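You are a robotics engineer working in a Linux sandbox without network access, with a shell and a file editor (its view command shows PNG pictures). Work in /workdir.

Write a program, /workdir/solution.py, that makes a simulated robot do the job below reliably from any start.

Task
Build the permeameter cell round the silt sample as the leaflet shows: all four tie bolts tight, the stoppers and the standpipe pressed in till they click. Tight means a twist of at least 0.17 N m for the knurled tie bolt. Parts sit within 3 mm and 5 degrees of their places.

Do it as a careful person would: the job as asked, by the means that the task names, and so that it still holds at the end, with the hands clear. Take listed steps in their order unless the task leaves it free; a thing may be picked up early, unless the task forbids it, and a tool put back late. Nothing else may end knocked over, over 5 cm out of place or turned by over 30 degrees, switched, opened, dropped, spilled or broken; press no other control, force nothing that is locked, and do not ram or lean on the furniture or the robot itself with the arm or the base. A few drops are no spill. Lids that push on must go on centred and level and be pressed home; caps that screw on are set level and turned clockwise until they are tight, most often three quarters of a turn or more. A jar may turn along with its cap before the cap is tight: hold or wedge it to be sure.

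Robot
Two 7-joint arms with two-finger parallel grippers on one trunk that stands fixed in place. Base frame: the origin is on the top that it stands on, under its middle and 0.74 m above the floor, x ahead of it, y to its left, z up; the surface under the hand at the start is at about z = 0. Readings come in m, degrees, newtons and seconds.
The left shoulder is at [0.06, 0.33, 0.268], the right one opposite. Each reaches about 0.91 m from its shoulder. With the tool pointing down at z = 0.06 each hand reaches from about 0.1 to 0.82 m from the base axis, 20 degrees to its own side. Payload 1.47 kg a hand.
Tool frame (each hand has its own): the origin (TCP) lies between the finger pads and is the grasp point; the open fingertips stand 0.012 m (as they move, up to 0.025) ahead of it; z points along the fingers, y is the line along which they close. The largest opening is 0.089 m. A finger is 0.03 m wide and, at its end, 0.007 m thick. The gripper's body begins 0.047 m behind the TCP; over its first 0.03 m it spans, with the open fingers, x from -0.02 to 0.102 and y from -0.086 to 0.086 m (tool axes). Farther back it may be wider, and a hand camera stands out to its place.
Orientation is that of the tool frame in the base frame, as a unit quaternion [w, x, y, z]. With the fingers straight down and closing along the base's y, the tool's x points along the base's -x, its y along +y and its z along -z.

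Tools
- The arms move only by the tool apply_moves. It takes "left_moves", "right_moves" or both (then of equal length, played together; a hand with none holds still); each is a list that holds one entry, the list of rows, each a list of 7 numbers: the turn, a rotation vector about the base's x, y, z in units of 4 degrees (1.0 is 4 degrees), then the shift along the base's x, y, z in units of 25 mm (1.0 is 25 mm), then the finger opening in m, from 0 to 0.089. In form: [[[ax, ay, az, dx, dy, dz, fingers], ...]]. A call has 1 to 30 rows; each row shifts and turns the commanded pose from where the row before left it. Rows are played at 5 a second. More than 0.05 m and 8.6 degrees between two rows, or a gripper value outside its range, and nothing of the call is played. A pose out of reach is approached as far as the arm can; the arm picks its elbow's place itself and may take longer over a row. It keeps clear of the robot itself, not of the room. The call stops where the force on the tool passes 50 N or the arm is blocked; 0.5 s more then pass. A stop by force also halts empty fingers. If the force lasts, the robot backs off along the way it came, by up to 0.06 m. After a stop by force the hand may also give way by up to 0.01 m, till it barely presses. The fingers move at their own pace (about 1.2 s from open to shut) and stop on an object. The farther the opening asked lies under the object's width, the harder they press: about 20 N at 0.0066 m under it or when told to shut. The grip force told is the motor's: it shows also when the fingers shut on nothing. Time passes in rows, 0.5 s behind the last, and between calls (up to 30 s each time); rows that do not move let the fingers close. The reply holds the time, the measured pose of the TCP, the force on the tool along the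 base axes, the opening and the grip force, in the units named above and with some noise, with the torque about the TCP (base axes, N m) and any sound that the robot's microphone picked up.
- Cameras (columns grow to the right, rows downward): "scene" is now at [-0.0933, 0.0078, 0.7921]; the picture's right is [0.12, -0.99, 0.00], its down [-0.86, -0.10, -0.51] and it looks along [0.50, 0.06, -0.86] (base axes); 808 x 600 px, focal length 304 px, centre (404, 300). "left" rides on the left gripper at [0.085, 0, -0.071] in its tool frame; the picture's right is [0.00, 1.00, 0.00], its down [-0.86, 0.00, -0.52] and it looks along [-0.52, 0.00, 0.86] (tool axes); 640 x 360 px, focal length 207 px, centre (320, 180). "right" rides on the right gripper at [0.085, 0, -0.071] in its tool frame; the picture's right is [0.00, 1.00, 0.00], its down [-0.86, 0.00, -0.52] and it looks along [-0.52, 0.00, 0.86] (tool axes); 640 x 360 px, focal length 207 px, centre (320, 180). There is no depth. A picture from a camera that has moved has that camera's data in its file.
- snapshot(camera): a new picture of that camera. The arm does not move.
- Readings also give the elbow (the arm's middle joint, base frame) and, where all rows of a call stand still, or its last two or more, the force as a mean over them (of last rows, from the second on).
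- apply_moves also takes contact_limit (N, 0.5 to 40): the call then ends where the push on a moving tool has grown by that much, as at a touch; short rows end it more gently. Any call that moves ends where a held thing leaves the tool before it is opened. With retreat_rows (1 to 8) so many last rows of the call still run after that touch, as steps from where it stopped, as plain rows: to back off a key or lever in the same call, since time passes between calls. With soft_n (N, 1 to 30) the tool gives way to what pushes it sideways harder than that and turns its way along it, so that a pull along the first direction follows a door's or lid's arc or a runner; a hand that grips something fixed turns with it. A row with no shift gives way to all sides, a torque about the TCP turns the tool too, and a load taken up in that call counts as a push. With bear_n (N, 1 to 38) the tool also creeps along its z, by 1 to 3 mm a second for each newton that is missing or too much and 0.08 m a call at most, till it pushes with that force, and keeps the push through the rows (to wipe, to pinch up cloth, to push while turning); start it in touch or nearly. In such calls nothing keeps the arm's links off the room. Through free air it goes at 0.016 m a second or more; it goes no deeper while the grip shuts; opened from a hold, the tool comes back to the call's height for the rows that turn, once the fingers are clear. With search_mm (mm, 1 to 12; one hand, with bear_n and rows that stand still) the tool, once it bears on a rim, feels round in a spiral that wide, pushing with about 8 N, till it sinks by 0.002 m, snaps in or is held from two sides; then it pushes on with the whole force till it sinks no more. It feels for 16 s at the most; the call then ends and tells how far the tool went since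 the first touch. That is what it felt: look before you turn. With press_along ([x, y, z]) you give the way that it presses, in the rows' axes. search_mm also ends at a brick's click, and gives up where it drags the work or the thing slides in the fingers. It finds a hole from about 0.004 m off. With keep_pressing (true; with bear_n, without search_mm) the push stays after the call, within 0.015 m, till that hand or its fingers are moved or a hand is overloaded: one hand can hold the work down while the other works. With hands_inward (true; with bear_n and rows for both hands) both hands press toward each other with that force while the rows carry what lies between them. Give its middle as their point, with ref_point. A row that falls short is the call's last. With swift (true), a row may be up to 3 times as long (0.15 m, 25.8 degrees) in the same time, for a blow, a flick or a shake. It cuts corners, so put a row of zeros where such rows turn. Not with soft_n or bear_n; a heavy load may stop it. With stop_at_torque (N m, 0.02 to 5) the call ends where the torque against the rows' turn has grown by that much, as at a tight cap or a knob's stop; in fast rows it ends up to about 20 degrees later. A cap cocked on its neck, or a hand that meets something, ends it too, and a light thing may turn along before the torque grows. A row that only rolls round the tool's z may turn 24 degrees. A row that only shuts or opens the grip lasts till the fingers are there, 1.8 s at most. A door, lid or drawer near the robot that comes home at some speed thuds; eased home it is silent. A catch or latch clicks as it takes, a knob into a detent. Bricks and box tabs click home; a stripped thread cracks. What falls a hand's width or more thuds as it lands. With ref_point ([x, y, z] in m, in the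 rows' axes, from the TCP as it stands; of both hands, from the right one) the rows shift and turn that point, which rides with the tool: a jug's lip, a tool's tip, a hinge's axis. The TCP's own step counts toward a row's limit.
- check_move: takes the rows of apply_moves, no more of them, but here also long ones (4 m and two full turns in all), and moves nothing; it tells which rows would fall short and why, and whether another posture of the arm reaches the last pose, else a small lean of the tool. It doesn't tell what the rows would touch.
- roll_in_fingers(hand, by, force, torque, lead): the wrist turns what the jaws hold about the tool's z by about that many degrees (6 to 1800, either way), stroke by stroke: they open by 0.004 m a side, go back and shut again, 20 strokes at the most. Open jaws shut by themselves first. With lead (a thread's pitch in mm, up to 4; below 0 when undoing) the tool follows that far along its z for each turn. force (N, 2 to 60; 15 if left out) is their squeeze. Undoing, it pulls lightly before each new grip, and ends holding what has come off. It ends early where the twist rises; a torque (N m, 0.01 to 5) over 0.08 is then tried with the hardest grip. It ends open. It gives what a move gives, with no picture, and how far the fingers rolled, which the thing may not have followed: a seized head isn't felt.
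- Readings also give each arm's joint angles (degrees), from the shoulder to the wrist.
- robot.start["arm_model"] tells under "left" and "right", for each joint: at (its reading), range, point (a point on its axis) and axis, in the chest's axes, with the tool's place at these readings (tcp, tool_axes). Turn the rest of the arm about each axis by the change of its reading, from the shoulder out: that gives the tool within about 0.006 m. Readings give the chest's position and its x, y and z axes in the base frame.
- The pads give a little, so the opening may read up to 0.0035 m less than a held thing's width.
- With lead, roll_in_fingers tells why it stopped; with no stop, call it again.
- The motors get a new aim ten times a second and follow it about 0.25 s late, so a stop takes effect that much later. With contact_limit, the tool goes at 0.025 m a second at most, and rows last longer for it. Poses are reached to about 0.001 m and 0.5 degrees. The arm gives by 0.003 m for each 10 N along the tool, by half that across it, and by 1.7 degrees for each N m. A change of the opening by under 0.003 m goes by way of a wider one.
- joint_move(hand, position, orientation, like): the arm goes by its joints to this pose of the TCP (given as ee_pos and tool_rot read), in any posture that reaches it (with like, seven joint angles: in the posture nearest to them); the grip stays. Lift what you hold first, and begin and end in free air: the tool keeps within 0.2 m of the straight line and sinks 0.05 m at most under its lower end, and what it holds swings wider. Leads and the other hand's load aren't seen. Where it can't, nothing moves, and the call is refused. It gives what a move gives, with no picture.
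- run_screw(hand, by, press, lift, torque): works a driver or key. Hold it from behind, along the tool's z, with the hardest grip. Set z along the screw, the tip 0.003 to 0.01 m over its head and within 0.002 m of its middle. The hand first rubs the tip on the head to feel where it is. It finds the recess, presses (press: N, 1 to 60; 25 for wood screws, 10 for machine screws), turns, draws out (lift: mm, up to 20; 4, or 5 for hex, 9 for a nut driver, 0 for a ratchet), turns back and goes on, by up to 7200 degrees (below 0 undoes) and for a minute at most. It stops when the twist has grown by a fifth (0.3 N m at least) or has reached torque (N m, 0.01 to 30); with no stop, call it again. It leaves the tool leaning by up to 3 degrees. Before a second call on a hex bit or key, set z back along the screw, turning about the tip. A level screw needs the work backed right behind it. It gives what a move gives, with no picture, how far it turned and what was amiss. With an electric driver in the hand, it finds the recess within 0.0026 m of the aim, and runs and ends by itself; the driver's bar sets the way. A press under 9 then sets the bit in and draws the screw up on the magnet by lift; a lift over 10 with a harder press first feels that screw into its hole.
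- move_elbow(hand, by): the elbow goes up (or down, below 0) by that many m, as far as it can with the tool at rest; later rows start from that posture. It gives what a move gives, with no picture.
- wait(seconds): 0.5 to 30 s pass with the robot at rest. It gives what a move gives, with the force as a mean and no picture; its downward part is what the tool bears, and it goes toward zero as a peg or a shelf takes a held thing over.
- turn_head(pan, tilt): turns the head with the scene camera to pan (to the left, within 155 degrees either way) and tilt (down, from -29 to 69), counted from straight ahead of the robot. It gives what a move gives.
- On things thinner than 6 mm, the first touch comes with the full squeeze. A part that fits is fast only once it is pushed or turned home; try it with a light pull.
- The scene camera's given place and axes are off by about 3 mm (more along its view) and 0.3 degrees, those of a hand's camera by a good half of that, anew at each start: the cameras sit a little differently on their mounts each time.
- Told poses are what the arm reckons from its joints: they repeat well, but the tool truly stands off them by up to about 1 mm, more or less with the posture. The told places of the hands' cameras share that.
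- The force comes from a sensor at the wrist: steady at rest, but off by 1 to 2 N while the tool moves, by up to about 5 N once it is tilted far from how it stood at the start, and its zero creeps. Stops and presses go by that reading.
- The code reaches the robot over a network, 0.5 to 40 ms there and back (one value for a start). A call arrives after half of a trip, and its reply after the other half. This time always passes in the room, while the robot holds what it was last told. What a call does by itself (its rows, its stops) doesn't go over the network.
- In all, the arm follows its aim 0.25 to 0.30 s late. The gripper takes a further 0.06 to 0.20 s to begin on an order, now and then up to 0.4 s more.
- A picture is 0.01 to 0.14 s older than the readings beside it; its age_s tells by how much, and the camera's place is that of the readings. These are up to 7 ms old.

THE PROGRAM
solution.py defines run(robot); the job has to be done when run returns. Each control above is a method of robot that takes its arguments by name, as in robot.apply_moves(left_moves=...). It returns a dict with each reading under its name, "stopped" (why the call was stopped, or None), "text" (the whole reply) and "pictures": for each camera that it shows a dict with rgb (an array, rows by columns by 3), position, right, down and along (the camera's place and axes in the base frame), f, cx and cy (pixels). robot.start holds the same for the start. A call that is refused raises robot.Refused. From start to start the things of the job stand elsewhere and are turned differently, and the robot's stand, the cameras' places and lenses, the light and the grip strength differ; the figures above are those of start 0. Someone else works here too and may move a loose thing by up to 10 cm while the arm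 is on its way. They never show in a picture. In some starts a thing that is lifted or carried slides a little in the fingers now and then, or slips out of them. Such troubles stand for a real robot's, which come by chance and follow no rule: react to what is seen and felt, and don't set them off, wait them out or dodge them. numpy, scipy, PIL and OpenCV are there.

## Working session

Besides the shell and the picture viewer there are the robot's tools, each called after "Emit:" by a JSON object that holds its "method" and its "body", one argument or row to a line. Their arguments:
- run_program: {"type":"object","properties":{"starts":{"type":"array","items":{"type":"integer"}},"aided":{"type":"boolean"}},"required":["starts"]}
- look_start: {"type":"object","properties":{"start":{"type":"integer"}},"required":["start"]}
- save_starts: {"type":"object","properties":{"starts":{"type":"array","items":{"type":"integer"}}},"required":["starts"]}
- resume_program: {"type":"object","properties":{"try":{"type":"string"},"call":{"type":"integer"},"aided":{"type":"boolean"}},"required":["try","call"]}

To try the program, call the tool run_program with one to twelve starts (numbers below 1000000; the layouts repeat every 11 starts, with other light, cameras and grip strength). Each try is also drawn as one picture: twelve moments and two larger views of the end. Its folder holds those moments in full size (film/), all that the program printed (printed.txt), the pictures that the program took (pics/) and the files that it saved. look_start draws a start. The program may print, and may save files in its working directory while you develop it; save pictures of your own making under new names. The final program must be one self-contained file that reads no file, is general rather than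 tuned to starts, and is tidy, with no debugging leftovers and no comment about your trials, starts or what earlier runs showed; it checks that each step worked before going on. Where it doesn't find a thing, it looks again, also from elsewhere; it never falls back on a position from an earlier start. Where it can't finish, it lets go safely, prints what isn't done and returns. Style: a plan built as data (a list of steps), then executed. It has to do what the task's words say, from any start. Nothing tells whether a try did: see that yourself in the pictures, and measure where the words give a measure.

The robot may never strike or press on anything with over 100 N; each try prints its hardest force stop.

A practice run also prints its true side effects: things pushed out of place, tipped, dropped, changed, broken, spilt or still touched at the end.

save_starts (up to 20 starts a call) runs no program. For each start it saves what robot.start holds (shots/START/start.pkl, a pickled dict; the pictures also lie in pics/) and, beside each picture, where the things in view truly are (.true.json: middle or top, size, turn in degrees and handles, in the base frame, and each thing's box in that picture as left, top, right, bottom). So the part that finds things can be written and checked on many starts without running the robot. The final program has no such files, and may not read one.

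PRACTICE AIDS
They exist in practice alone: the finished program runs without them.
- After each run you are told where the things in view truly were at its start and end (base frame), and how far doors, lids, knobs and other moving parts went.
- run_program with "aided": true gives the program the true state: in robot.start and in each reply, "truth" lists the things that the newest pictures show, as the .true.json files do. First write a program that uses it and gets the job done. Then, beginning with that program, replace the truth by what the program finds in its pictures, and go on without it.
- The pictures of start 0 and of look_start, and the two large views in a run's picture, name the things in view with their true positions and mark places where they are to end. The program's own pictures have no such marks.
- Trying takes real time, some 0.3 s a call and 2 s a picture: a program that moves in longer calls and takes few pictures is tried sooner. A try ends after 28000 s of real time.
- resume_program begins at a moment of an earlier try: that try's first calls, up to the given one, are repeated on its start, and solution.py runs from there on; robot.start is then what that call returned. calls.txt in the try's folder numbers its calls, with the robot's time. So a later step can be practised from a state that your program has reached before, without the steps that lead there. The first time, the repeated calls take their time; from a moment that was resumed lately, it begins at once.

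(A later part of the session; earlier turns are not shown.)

Emit:
{"method": "run_program", "body": {
  "starts": [2000,2006,67,68,69,70,71,72]
}}

```text
start 2000: the program ran to its end; ended at 655 s after 380 calls; force stops 0; side effects: none; picture: runs/028_start2000/film.png
truly, at the start (base frame, m): permeameter base middle [0.415, -0.042, 0.017], turned 72.0 degrees; porous stone middle [0.586, -0.263, 0.011], turned 93.0 degrees; rubber gasket middle [0.508, -0.267, 0.015], turned 93.0 degrees; sample ring middle [0.426, -0.271, 0.032], turned 93.0 degrees; porous stone middle [0.591, -0.367, 0.011], turned 93.0 degrees; rubber gasket middle [0.513, -0.371, 0.015], turned 93.0 degrees; cell spring middle [0.431, -0.375, 0.021], turned 93.0 degrees; cell collar middle [0.35, -0.326, 0.026], turned 93.0 degrees; cell head plate middle [0.57, 0.205, 0.023], turned 90.0 degrees; bolt bush middle [0.481, 0.124, 0.013], turned 90.0 degrees; bolt bush middle [0.48, 0.178, 0.013], turned 90.0 degrees; bolt bush middle [0.48, 0.232, 0.013], turned 90.0 degrees; bolt bush middle [0.48, 0.286, 0.013], turned 90.0 degrees; knurled tie bolt middle [0.347, 0.123, 0.078], turned 90.0 degrees; knurled tie bolt middle [0.346, 0.177, 0.078], turned 90.0 degrees; knurled tie bolt middle [0.346, 0.231, 0.078], turned 90.0 degrees
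truly, at the end (base frame, m): permeameter base middle [0.415, -0.042, 0.017], turned 72.0 degrees; rubber gasket middle [0.411, -0.051, 0.089], turned 133.0 degrees; sample ring middle [0.411, -0.051, 0.058], turned 124.0 degrees; porous stone middle [0.411, -0.051, 0.088], turned 92.0 degrees; rubber gasket middle [0.412, -0.052, 0.028], turned 59.0 degrees; cell collar middle [0.412, -0.052, 0.113], turned -171.0 degrees; cell head plate middle [0.412, -0.052, 0.149], turned 72.0 degrees; bolt bush middle [0.481, 0.124, 0.013], turned 90.0 degrees; bolt bush middle [0.48, 0.178, 0.013], turned 90.0 degrees; bolt bush middle [0.48, 0.232, 0.013], turned 90.0 degrees; bolt bush middle [0.43, -0.106, 0.147], turned 43.0 degrees; knurled tie bolt middle [0.347, 0.123, 0.078], turned 90.0 degrees; knurled tie bolt middle [0.346, 0.177, 0.078], turned 90.0 degrees; knurled tie bolt middle [0.346, 0.231, 0.078], turned 90.0 degrees; knurled tie bolt middle [0.346, 0.285, 0.078], turned 90.0 degrees; bleed stopper middle [0.421, 0.144, 0.021], turned 90.0 degrees
put on the lower gasket: forced drop
stand the sample ring: forced drop
stand the sample ring: the sample ring is not on its seat
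put on the collar: forced drop
The cell is built.

start 2006: the program ran to its end; ended at 3169 s after 1115 calls; force stops 0; side effects: none; picture: runs/028_start2006/film.png
truly, at the start (base frame, m): permeameter base middle [0.405, -0.064, 0.017], turned 85.0 degrees; porous stone middle [0.588, -0.244, 0.011], turned 91.0 degrees; rubber gasket middle [0.51, -0.246, 0.015], turned 91.0 degrees; sample ring middle [0.428, -0.248, 0.032], turned 91.0 degrees; porous stone middle [0.591, -0.348, 0.011], turned 91.0 degrees; rubber gasket middle [0.513, -0.35, 0.015], turned 91.0 degrees; cell spring middle [0.431, -0.352, 0.021], turned 91.0 degrees; cell collar middle [0.352, -0.302, 0.026], turned 91.0 degrees; cell head plate middle [0.585, 0.193, 0.023], turned 90.0 degrees; bolt bush middle [0.495, 0.112, 0.013], turned 90.0 degrees; bolt bush middle [0.495, 0.166, 0.013], turned 90.0 degrees; bolt bush middle [0.494, 0.22, 0.013], turned 90.0 degrees; bolt bush middle [0.494, 0.274, 0.013], turned 90.0 degrees; knurled tie bolt middle [0.361, 0.111, 0.078], turned 90.0 degrees; knurled tie bolt middle [0.361, 0.165, 0.078], turned 90.0 degrees; knurled tie bolt middle [0.36, 0.219, 0.078], turned 90.0 degrees
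truly, at the end (base frame, m): permeameter base middle [0.405, -0.064, 0.017], turned 85.0 degrees; porous stone middle [0.48, -0.144, 0.007], turned 123.0 degrees; rubber gasket middle [0.471, -0.164, 0.019], turned 83.0 degrees; sample ring middle [0.403, -0.073, 0.058], turned 81.0 degrees; rubber gasket middle [0.403, -0.074, 0.028], turned -81.0 degrees; cell spring middle [0.431, -0.352, 0.021], turned 91.0 degrees; cell collar middle [0.351, -0.302, 0.026], turned 91.0 degrees; cell head plate middle [0.442, 0.148, 0.023], turned 94.0 degrees; bolt bush middle [0.356, 0.061, 0.013], turned 93.0 degrees; bolt bush middle [0.353, 0.115, 0.013], turned 93.0 degrees; bolt bush middle [0.349, 0.168, 0.013], turned 93.0 degrees; bolt bush middle [0.346, 0.222, 0.013], turned 93.0 degrees; knurled tie bolt middle [0.222, 0.051, 0.078], turned 46.0 degrees; knurled tie bolt middle [0.219, 0.106, 0.078], turned 96.0 degrees; knurled tie bolt middle [0.215, 0.16, 0.078], turned 94.0 degrees; knurled tie bolt middle [0.212, 0.213, 0.078], turned 94.0 degrees
lay the lower stone: forced drop
lay the lower stone: the porous stone is not where it was
put on the lower gasket: forced drop
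lay the upper stone: the porous stone is not where it was
lay the upper stone: no porous stone is to be seen
lay the upper stone: no porous stone is to be seen
lay the upper stone: no porous stone is to be seen
lay the upper stone: no porous stone is to be seen
lay the upper stone: no porous stone is to be seen
lay the upper stone: no porous stone is to be seen
lay the upper stone: no porous stone is to be seen
Not done: lay the upper stone, put on the upper gasket, stand the spring, put on the collar, put on the head plate, set in bush 1

start 67: the program ran to its end; ended at 554 s after 337 calls; force stops 0; side effects: none; picture: runs/028_start67/film.png
truly, at the start (base frame, m): permeameter base middle [0.515, -0.032, 0.017], turned 64.0 degrees; porous stone middle [0.594, -0.262, 0.011], turned 87.0 degrees; rubber gasket middle [0.516, -0.258, 0.015], turned 87.0 degrees; sample ring middle [0.434, -0.254, 0.032], turned 87.0 degrees; porous stone middle [0.589, -0.366, 0.011], turned 87.0 degrees; rubber gasket middle [0.511, -0.362, 0.015], turned 87.0 degrees; cell spring middle [0.429, -0.358, 0.021], turned 87.0 degrees; cell collar middle [0.354, -0.302, 0.026], turned 87.0 degrees; cell head plate middle [0.575, 0.238, 0.023], turned 88.0 degrees; bolt bush middle [0.483, 0.16, 0.013], turned 88.0 degrees; bolt bush middle [0.484, 0.214, 0.013], turned 88.0 degrees; bolt bush middle [0.486, 0.268, 0.013], turned 88.0 degrees; bolt bush middle [0.488, 0.322, 0.013], turned 88.0 degrees; knurled tie bolt middle [0.349, 0.165, 0.078], turned 88.0 degrees; knurled tie bolt middle [0.35, 0.219, 0.078], turned 88.0 degrees; knurled tie bolt middle [0.352, 0.272, 0.078], turned 88.0 degrees
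truly, at the end (base frame, m): permeameter base middle [0.515, -0.032, 0.017], turned 64.0 degrees; rubber gasket middle [0.51, -0.041, 0.089], turned -116.0 degrees; sample ring middle [0.51, -0.041, 0.058], turned 63.0 degrees; rubber gasket middle [0.51, -0.041, 0.028], turned 73.0 degrees; cell collar middle [0.511, -0.041, 0.113], turned 87.0 degrees; cell head plate middle [0.51, -0.041, 0.149], turned 64.0 degrees; bolt bush middle [0.483, 0.16, 0.013], turned 88.0 degrees; bolt bush middle [0.484, 0.214, 0.013], turned 88.0 degrees; bolt bush middle [0.486, 0.268, 0.013], turned 88.0 degrees; bolt bush middle [0.521, -0.098, 0.147], turned 50.0 degrees; knurled tie bolt middle [0.349, 0.165, 0.078], turned 88.0 degrees; knurled tie bolt middle [0.35, 0.219, 0.078], turned 88.0 degrees; knurled tie bolt middle [0.352, 0.272, 0.078], turned 88.0 degrees; knurled tie bolt middle [0.354, 0.326, 0.078], turned 88.0 degrees; bleed stopper middle [0.423, 0.183, 0.021], turned 88.0 degrees; bleed stopper middle [0.425, 0.243, 0.021], turned 88.0 degrees
put on the lower gasket: forced drop
lay the upper stone: forced drop
put on the upper gasket: the fingers did not get the rubber gasket
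The cell is built.

start 68: the program ran to its end; ended at 4202 s after 1445 calls; force stops 0; side effects: cell gasket1 on the floor; cell leaflet is still touched; picture: runs/028_start68/film.png
truly, at the start (base frame, m): permeameter base middle [0.511, -0.05, 0.017], turned 60.0 degrees; porous stone middle [0.595, -0.308, 0.011], turned 84.0 degrees; rubber gasket middle [0.518, -0.299, 0.015], turned 84.0 degrees; sample ring middle [0.436, -0.29, 0.032], turned 84.0 degrees; porous stone middle [0.584, -0.411, 0.011], turned 84.0 degrees; rubber gasket middle [0.506, -0.403, 0.015], turned 84.0 degrees; cell spring middle [0.425, -0.394, 0.021], turned 84.0 degrees; cell collar middle [0.353, -0.334, 0.026], turned 84.0 degrees; cell head plate middle [0.575, 0.259, 0.023], turned 84.0 degrees; bolt bush middle [0.477, 0.188, 0.013], turned 84.0 degrees; bolt bush middle [0.483, 0.241, 0.013], turned 84.0 degrees; bolt bush middle [0.488, 0.295, 0.013], turned 84.0 degrees; bolt bush middle [0.494, 0.349, 0.013], turned 84.0 degrees; knurled tie bolt middle [0.344, 0.201, 0.078], turned 84.0 degrees; knurled tie bolt middle [0.35, 0.255, 0.078], turned 84.0 degrees; knurled tie bolt middle [0.355, 0.309, 0.078], turned 84.0 degrees
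truly, at the end (base frame, m): permeameter base middle [0.511, -0.05, 0.017], turned 60.0 degrees; rubber gasket middle [0.505, -0.059, 0.028], turned -33.0 degrees; sample ring middle [0.505, -0.059, 0.058], turned 62.0 degrees; porous stone middle [0.505, -0.059, 0.088], turned 21.0 degrees; cell spring middle [0.425, -0.394, 0.021], turned 84.0 degrees; cell collar middle [0.353, -0.334, 0.026], turned 84.0 degrees; cell head plate middle [0.427, 0.194, 0.023], turned 103.0 degrees; bolt bush middle [0.356, 0.093, 0.013], turned 103.0 degrees; bolt bush middle [0.344, 0.145, 0.013], turned 103.0 degrees; bolt bush middle [0.331, 0.198, 0.013], turned 103.0 degrees; bolt bush middle [0.319, 0.25, 0.013], turned 102.0 degrees; knurled tie bolt middle [0.225, 0.061, 0.078], turned 64.0 degrees; knurled tie bolt middle [0.212, 0.114, 0.078], turned 137.0 degrees; knurled tie bolt middle [0.2, 0.167, 0.078], turned 103.0 degrees; knurled tie bolt middle [0.188, 0.219, 0.078], turned 103.0 degrees; bleed stopper middle [0.293, 0.099, 0.021], turned 103.0 degrees
lay the lower stone: forced drop
lay the upper stone: forced drop
put on the upper gasket: forced drop
put on the upper gasket: no rubber gasket is to be seen
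put on the upper gasket: no rubber gasket is to be seen
put on the upper gasket: no rubber gasket is to be seen
put on the upper gasket: no rubber gasket is to be seen
put on the upper gasket: no rubber gasket is to be seen
put on the upper gasket: no rubber gasket is to be seen
put on the upper gasket: no rubber gasket is to be seen
Not done: put on the upper gasket, stand the spring, put on the collar, put on the head plate, set in bush 1

start 69: the program ran to its end; ended at 526 s after 290 calls; force stops 0; side effects: none; picture: runs/028_start69/film.png
truly, at the start (base frame, m): permeameter base middle [0.468, 0.097, 0.017], turned 86.0 degrees; porous stone middle [0.593, -0.153, 0.011], turned 87.0 degrees; rubber gasket middle [0.515, -0.149, 0.015], turned 87.0 degrees; sample ring middle [0.433, -0.144, 0.032], turned 87.0 degrees; porous stone middle [0.587, -0.257, 0.011], turned 87.0 degrees; rubber gasket middle [0.509, -0.253, 0.015], turned 87.0 degrees; cell spring middle [0.427, -0.248, 0.021], turned 87.0 degrees; cell collar middle [0.352, -0.192, 0.026], turned 87.0 degrees; cell head plate middle [0.569, 0.345, 0.023], turned 90.0 degrees; bolt bush middle [0.48, 0.264, 0.013], turned 90.0 degrees; bolt bush middle [0.479, 0.318, 0.013], turned 90.0 degrees; bolt bush middle [0.479, 0.372, 0.013], turned 90.0 degrees; bolt bush middle [0.479, 0.426, 0.013], turned 90.0 degrees; knurled tie bolt middle [0.346, 0.264, 0.078], turned 90.0 degrees; knurled tie bolt middle [0.345, 0.318, 0.078], turned 90.0 degrees; knurled tie bolt middle [0.345, 0.372, 0.078], turned 90.0 degrees
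truly, at the end (base frame, m): permeameter base middle [0.468, 0.097, 0.017], turned 86.0 degrees; rubber gasket middle [0.467, 0.086, 0.028], turned -85.0 degrees; sample ring middle [0.467, 0.086, 0.058], turned 86.0 degrees; porous stone middle [0.467, 0.087, 0.088], turned -49.0 degrees; rubber gasket middle [0.467, 0.087, 0.089], turned 6.0 degrees; cell collar middle [0.467, 0.087, 0.113], turned -161.0 degrees; cell head plate middle [0.468, 0.087, 0.149], turned -95.0 degrees; bolt bush middle [0.48, 0.264, 0.013], turned 90.0 degrees; bolt bush middle [0.479, 0.318, 0.013], turned 90.0 degrees; bolt bush middle [0.498, 0.038, 0.147], turned 66.0 degrees; bolt bush middle [0.479, 0.426, 0.013], turned 90.0 degrees; knurled tie bolt middle [0.346, 0.264, 0.078], turned 90.0 degrees; knurled tie bolt middle [0.345, 0.318, 0.078], turned 90.0 degrees; knurled tie bolt middle [0.345, 0.372, 0.078], turned 90.0 degrees; knurled tie bolt middle [0.345, 0.426, 0.078], turned 90.0 degrees; bleed stopper middle [0.419, 0.285, 0.021], turned 90.0 degrees
lay the upper stone: forced drop
stand the spring: forced drop
put on the collar: forced drop
put on the head plate: the fingers did not get the head plate
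The cell is built.

start 70: the program ran to its end; ended at 608 s after 315 calls; force stops 0; side effects: cell leaflet is still touched; picture: runs/028_start70/film.png
truly, at the start (base frame, m): permeameter base middle [0.405, -0.064, 0.017], turned 85.0 degrees; porous stone middle [0.588, -0.244, 0.011], turned 91.0 degrees; rubber gasket middle [0.51, -0.246, 0.015], turned 91.0 degrees; sample ring middle [0.428, -0.248, 0.032], turned 91.0 degrees; porous stone middle [0.591, -0.348, 0.011], turned 91.0 degrees; rubber gasket middle [0.513, -0.35, 0.015], turned 91.0 degrees; cell spring middle [0.431, -0.352, 0.021], turned 91.0 degrees; cell collar middle [0.352, -0.302, 0.026], turned 91.0 degrees; cell head plate middle [0.585, 0.193, 0.023], turned 90.0 degrees; bolt bush middle [0.495, 0.112, 0.013], turned 90.0 degrees; bolt bush middle [0.495, 0.166, 0.013], turned 90.0 degrees; bolt bush middle [0.494, 0.22, 0.013], turned 90.0 degrees; bolt bush middle [0.494, 0.274, 0.013], turned 90.0 degrees; knurled tie bolt middle [0.361, 0.111, 0.078], turned 90.0 degrees; knurled tie bolt middle [0.361, 0.165, 0.078], turned 90.0 degrees; knurled tie bolt middle [0.36, 0.219, 0.078], turned 90.0 degrees
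truly, at the end (base frame, m): permeameter base middle [0.403, -0.065, 0.017], turned 84.0 degrees; porous stone middle [0.401, -0.076, 0.088], turned -130.0 degrees; rubber gasket middle [0.465, -0.103, 0.018], turned 138.0 degrees; sample ring middle [0.402, -0.076, 0.058], turned 83.0 degrees; rubber gasket middle [0.402, -0.076, 0.028], turned -81.0 degrees; cell spring middle [0.431, -0.352, 0.021], turned 91.0 degrees; cell collar middle [0.351, -0.302, 0.026], turned 91.0 degrees; cell head plate middle [0.585, 0.193, 0.023], turned 90.0 degrees; bolt bush middle [0.495, 0.112, 0.013], turned 90.0 degrees; bolt bush middle [0.495, 0.166, 0.013], turned 90.0 degrees; bolt bush middle [0.494, 0.22, 0.013], turned 90.0 degrees; bolt bush middle [0.494, 0.274, 0.013], turned 90.0 degrees; knurled tie bolt middle [0.361, 0.111, 0.078], turned 90.0 degrees; knurled tie bolt middle [0.361, 0.165, 0.078], turned 90.0 degrees; knurled tie bolt middle [0.36, 0.219, 0.078], turned 90.0 degrees; knurled tie bolt middle [0.36, 0.273, 0.078], turned 90.0 degrees
lay the lower stone: forced drop
put on the lower gasket: forced drop
lay the upper stone: forced drop
put on the upper gasket: the right hand did not arrive (stopped in row 3 (right hand): the held thing left the tool; the commanded pose is now the measured one)
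put on the upper gasket: forced drop
put on the upper gasket: the rubber gasket is not on its seat
put on the upper gasket: the fingers met something on their way round the rubber gasket
put on the upper gasket: the fingers met something on their way round the rubber gasket
put on the upper gasket: the fingers met something on their way round the rubber gasket
put on the upper gasket: the fingers met something on their way round the rubber gasket
put on the upper gasket: the fingers met something on their way round the rubber gasket
Not done: put on the upper gasket, stand the spring, put on the collar, put on the head plate, set in bush 1

start 71: the program ran to its end; ended at 523 s after 280 calls; force stops 0; side effects: none; picture: runs/028_start71/film.png
truly, at the start (base frame, m): permeameter base middle [0.473, 0.179, 0.017], turned 102.0 degrees; porous stone middle [0.577, -0.027, 0.011], turned 91.0 degrees; rubber gasket middle [0.499, -0.028, 0.015], turned 91.0 degrees; sample ring middle [0.417, -0.029, 0.032], turned 91.0 degrees; porous stone middle [0.578, -0.131, 0.011], turned 91.0 degrees; rubber gasket middle [0.5, -0.132, 0.015], turned 91.0 degrees; cell spring middle [0.418, -0.133, 0.021], turned 91.0 degrees; cell collar middle [0.339, -0.082, 0.026], turned 91.0 degrees; cell head plate middle [0.567, 0.419, 0.023], turned 91.0 degrees; bolt bush middle [0.478, 0.336, 0.013], turned 91.0 degrees; bolt bush middle [0.477, 0.39, 0.013], turned 91.0 degrees; knurled tie bolt middle [0.344, 0.334, 0.078], turned 91.0 degrees; knurled tie bolt middle [0.343, 0.388, 0.078], turned 91.0 degrees; knurled tie bolt middle [0.342, 0.442, 0.078], turned 91.0 degrees; knurled tie bolt middle [0.341, 0.496, 0.078], turned 91.0 degrees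; tie bolt tray middle [0.463, 0.417, 0.063], turned 91.0 degrees
truly, at the end (base frame, m): permeameter base middle [0.473, 0.179, 0.017], turned 102.0 degrees; porous stone middle [0.475, 0.17, 0.088], turned -127.0 degrees; rubber gasket middle [0.475, 0.169, 0.028], turned -66.0 degrees; sample ring middle [0.474, 0.17, 0.058], turned 98.0 degrees; rubber gasket middle [0.49, 0.082, 0.016], turned 9.0 degrees; cell spring middle [0.418, -0.133, 0.021], turned 91.0 degrees; cell collar middle [0.339, -0.082, 0.026], turned 91.0 degrees; cell head plate middle [0.567, 0.419, 0.023], turned 91.0 degrees; bolt bush middle [0.478, 0.336, 0.013], turned 91.0 degrees; bolt bush middle [0.477, 0.39, 0.013], turned 91.0 degrees; bolt bush middle [0.476, 0.444, 0.013], turned 91.0 degrees; bolt bush middle [0.475, 0.498, 0.013], turned 91.0 degrees; knurled tie bolt middle [0.344, 0.334, 0.078], turned 91.0 degrees; knurled tie bolt middle [0.343, 0.388, 0.078], turned 91.0 degrees; knurled tie bolt middle [0.342, 0.442, 0.078], turned 91.0 degrees; knurled tie bolt middle [0.341, 0.496, 0.078], turned 91.0 degrees
lay the lower stone: forced drop
lay the lower stone: the porous stone is not on its seat
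put on the upper gasket: forced drop
put on the upper gasket: the fingers did not get the rubber gasket
put on the upper gasket: the fingers did not get the rubber gasket
put on the upper gasket: the fingers met something on their way round the rubber gasket
put on the upper gasket: the fingers met something on their way round the rubber gasket
put on the upper gasket: the fingers met something on their way round the rubber gasket
put on the upper gasket: the fingers met something on their way round the rubber gasket
put on the upper gasket: the fingers met something on their way round the rubber gasket
Not done: put on the upper gasket, stand the spring, put on the collar, put on the head plate, set in bush 1

start 72: the program ran to its end; ended at 704 s after 378 calls; force stops 0; side effects: none; picture: runs/028_start72/film.png
truly, at the start (base frame, m): permeameter base middle [0.492, 0.055, 0.017], turned 57.0 degrees; porous stone middle [0.598, -0.169, 0.011], turned 89.0 degrees; rubber gasket middle [0.52, -0.168, 0.015], turned 89.0 degrees; sample ring middle [0.438, -0.167, 0.032], turned 89.0 degrees; porous stone middle [0.596, -0.273, 0.011], turned 89.0 degrees; rubber gasket middle [0.518, -0.272, 0.015], turned 89.0 degrees; cell spring middle [0.436, -0.271, 0.021], turned 89.0 degrees; cell collar middle [0.359, -0.217, 0.026], turned 89.0 degrees; cell head plate middle [0.576, 0.367, 0.023], turned 86.0 degrees; bolt bush middle [0.481, 0.293, 0.013], turned 86.0 degrees; bolt bush middle [0.484, 0.347, 0.013], turned 86.0 degrees; bolt bush middle [0.488, 0.401, 0.013], turned 86.0 degrees; bolt bush middle [0.492, 0.454, 0.013], turned 86.0 degrees; knurled tie bolt middle [0.347, 0.302, 0.078], turned 86.0 degrees; knurled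 tie bolt middle [0.351, 0.356, 0.078], turned 86.0 degrees; knurled tie bolt middle [0.354, 0.41, 0.078], turned 86.0 degrees
truly, at the end (base frame, m): permeameter base middle [0.492, 0.055, 0.017], turned 57.0 degrees; rubber gasket middle [0.486, 0.046, 0.028], turned 45.0 degrees; sample ring middle [0.485, 0.046, 0.058], turned 56.0 degrees; porous stone middle [0.485, 0.047, 0.088], turned 156.0 degrees; rubber gasket middle [0.486, 0.046, 0.089], turned -144.0 degrees; cell collar middle [0.485, 0.047, 0.113], turned 88.0 degrees; cell head plate middle [0.486, 0.047, 0.149], turned -124.0 degrees; bolt bush middle [0.481, 0.293, 0.013], turned 86.0 degrees; bolt bush middle [0.489, -0.011, 0.147], turned 31.0 degrees; bolt bush middle [0.488, 0.401, 0.013], turned 86.0 degrees; bolt bush middle [0.492, 0.454, 0.013], turned 86.0 degrees; knurled tie bolt middle [0.347, 0.302, 0.078], turned 86.0 degrees; knurled tie bolt middle [0.351, 0.356, 0.078], turned 86.0 degrees; knurled tie bolt middle [0.354, 0.41, 0.078], turned 86.0 degrees; knurled tie bolt middle [0.358, 0.464, 0.078], turned 86.0 degrees; bleed stopper middle [0.422, 0.318, 0.021], turned 86.0 degrees
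lay the upper stone: forced drop
put on the upper gasket: forced drop
put on the upper gasket: the right hand did not arrive (stopped in row 3 (right hand): the held thing left the tool; the commanded pose is now the measured one)
put on the upper gasket: the right hand did not arrive (stopped in row 8 (right hand): the held thing left the tool; the commanded pose is now the measured one)
stand the spring: forced drop
put on the head plate: the fingers did not get the head plate
The cell is built.
```

```bash
cd /workdir/dev; ls -la; wc -l p1_vision.py p2_arm.py p3_job.py; cat build.sh final.sh; ls ../runs | tail -20
```

```text
total 176156
drwxr-xr-x 2 agent agent      4096 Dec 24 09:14 .
drwxr-xr-x 7 agent agent      4096 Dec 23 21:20 ..
-rw-r--r-- 1 agent agent       179 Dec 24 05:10 brief.sh
-rw-r--r-- 1 agent agent       152 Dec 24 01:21 build.sh
-rw-r--r-- 1 agent agent      1838 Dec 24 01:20 devtail.py
-rw-r--r-- 1 agent agent 179481464 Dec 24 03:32 drops.pkl
-rw-r--r-- 1 agent agent     20455 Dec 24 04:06 e1.py
-rw-r--r-- 1 agent agent      3033 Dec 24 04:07 e2.py
-rw-r--r-- 1 agent agent      1643 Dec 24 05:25 e3.py
-rw-r--r-- 1 agent agent      4243 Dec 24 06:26 e4.py
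-rw-r--r-- 1 agent agent      2053 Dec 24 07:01 e5.py
-rw-r--r-- 1 agent agent      2492 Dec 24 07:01 e6.py
-rw-r--r-- 1 agent agent       342 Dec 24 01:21 ed.py
-rw-r--r-- 1 agent agent       198 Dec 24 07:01 final.sh
-rw-r--r-- 1 agent agent     83865 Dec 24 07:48 final_024.py
-rw-r--r-- 1 agent agent     83873 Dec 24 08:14 final_026.py
-rw-r--r-- 1 agent agent      2200 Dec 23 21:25 geo.py
-rw-r--r-- 1 agent agent      1818 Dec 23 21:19 lib0.py
-rw-r--r-- 1 agent agent      2217 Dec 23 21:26 lib1.py
-rw-r--r-- 1 agent agent      1698 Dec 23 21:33 m2.py
-rw-r--r-- 1 agent agent       564 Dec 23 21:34 m3.py
-rw-r--r-- 1 agent agent      2328 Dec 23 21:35 m4.py
-rw-r--r-- 1 agent agent      6006 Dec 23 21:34 meas.py
-rw-r--r-- 1 agent agent      2174 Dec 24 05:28 o1.txt
-rw-r--r-- 1 agent agent       286 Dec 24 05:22 o2.txt
-rw-r--r-- 1 agent agent       286 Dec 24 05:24 o3.txt
-rw-r--r-- 1 agent agent       286 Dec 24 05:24 o4.txt
-rw-r--r-- 1 agent agent       484 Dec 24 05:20 o5.txt
-rw-r--r-- 1 agent agent       484 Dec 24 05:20 o6.txt
-rw-r--r-- 1 agent agent     25915 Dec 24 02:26 p1_old.py
-rw-r--r-- 1 agent agent     27060 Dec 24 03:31 p1_v19.py
-rw-r--r-- 1 agent agent     34132 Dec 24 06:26 p1_v22.py
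-rw-r--r-- 1 agent agent     34429 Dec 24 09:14 p1_v27.py
-rw-r--r-- 1 agent agent     35336 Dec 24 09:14 p1_vision.py
-rw-r--r-- 1 agent agent      7927 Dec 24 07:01 p2_arm.py
-rw-r--r-- 1 agent agent      6270 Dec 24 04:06 p2_v19.py
-rw-r--r-- 1 agent agent      7760 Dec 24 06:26 p2_v22.py
-rw-r--r-- 1 agent agent     46218 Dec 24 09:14 p3_job.py
-rw-r--r-- 1 agent agent     25152 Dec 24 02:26 p3_old.py
-rw-r--r-- 1 agent agent     36437 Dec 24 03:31 p3_v19.py
-rw-r--r-- 1 agent agent     43063 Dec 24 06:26 p3_v22.py
-rw-r--r-- 1 agent agent     43187 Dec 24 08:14 p3_v25.py
-rw-r--r-- 1 agent agent     44510 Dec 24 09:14 p3_v27.py
-rw-r--r-- 1 agent agent      2366 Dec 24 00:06 t_bundle.py
-rw-r--r-- 1 agent agent       315 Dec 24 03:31 t_cache.py
-rw-r--r-- 1 agent agent      2179 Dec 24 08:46 t_cal.py
-rw-r--r-- 1 agent agent      1909 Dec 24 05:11 t_col.py
-rw-r--r-- 1 agent agent      1160 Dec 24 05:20 t_col2.py
-rw-r--r-- 1 agent agent      1035 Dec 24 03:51 t_d.py
-rw-r--r-- 1 agent agent      1687 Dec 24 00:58 t_dims.py
-rw-r--r-- 1 agent agent       835 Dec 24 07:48 t_dr2.py
-rw-r--r-- 1 agent agent      1267 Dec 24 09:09 t_dr3.py
-rw-r--r-- 1 agent agent      1743 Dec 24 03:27 t_drops.py
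-rw-r--r-- 1 agent agent       716 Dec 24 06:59 t_elb.py
-rw-r--r-- 1 agent agent      1510 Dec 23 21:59 t_find.py
-rw-r--r-- 1 agent agent      1613 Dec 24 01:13 t_inv.py
-rw-r--r-- 1 agent agent       826 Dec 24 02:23 t_load.py
-rw-r--r-- 1 agent agent      1311 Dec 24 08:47 t_marg.py
-rw-r--r-- 1 agent agent       483 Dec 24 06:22 t_pipe.py
-rw-r--r-- 1 agent agent       707 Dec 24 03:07 t_post.py
-rw-r--r-- 1 agent agent      1117 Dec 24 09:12 t_rim.py
-rw-r--r-- 1 agent agent       501 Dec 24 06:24 t_seq.py
-rw-r--r-- 1 agent agent      1371 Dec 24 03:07 t_slip.py
-rw-r--r-- 1 agent agent       793 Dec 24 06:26 t_tmp.py
-rw-r--r-- 1 agent agent       750 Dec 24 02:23 t_tmp2.py
-rw-r--r-- 1 agent agent       851 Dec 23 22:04 t_tray.py
-rw-r--r-- 1 agent agent      1331 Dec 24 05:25 t_tum.py
-rw-r--r-- 1 agent agent      1228 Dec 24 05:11 t_v.py
-rw-r--r-- 1 agent agent      3203 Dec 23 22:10 x1.py
-rw-r--r-- 1 agent agent       699 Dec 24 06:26 x10.py
-rw-r--r-- 1 agent agent      1996 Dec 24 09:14 x11.py
-rw-r--r-- 1 agent agent      1496 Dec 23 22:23 x2.py
-rw-r--r-- 1 agent agent      4212 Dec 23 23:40 x3.py
-rw-r--r-- 1 agent agent      3738 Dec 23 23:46 x4.py
-rw-r--r-- 1 agent agent       747 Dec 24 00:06 x5.py
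-rw-r--r-- 1 agent agent      3832 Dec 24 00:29 x6.py
-rw-r--r-- 1 agent agent      1026 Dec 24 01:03 x7.py
-rw-r--r-- 1 agent agent      2977 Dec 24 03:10 x8.py
-rw-r--r-- 1 agent agent      1603 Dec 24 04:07 x9.py
-rw-r--r-- 1 agent agent       112 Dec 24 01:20 xrun.py
  716 p1_vision.py
  164 p2_arm.py
  934 p3_job.py
 1814 total
cd /workdir/dev; cat p1_vision.py p2_arm.py p3_job.py devtail.py ${1:-xrun.py} > ../solution.py; python3 -c "exec(open('../solution.py').read())"; date
cd /workdir/dev; cat p1_vision.py p2_arm.py p3_job.py | grep -v '^ *note(' > ../solution.py; python3 -c "exec(open('../solution.py').read())"; grep -n 'note' ../solution.py; wc ../solution.py; date
026_start2004
026_start2005
026_start2006
026_start2007
027_start2000
027_start2006
027_start67
027_start68
027_start69
027_start70
027_start71
027_start72
028_start2000
028_start2006
028_start67
028_start68
028_start69
028_start70
028_start71
028_start72
```

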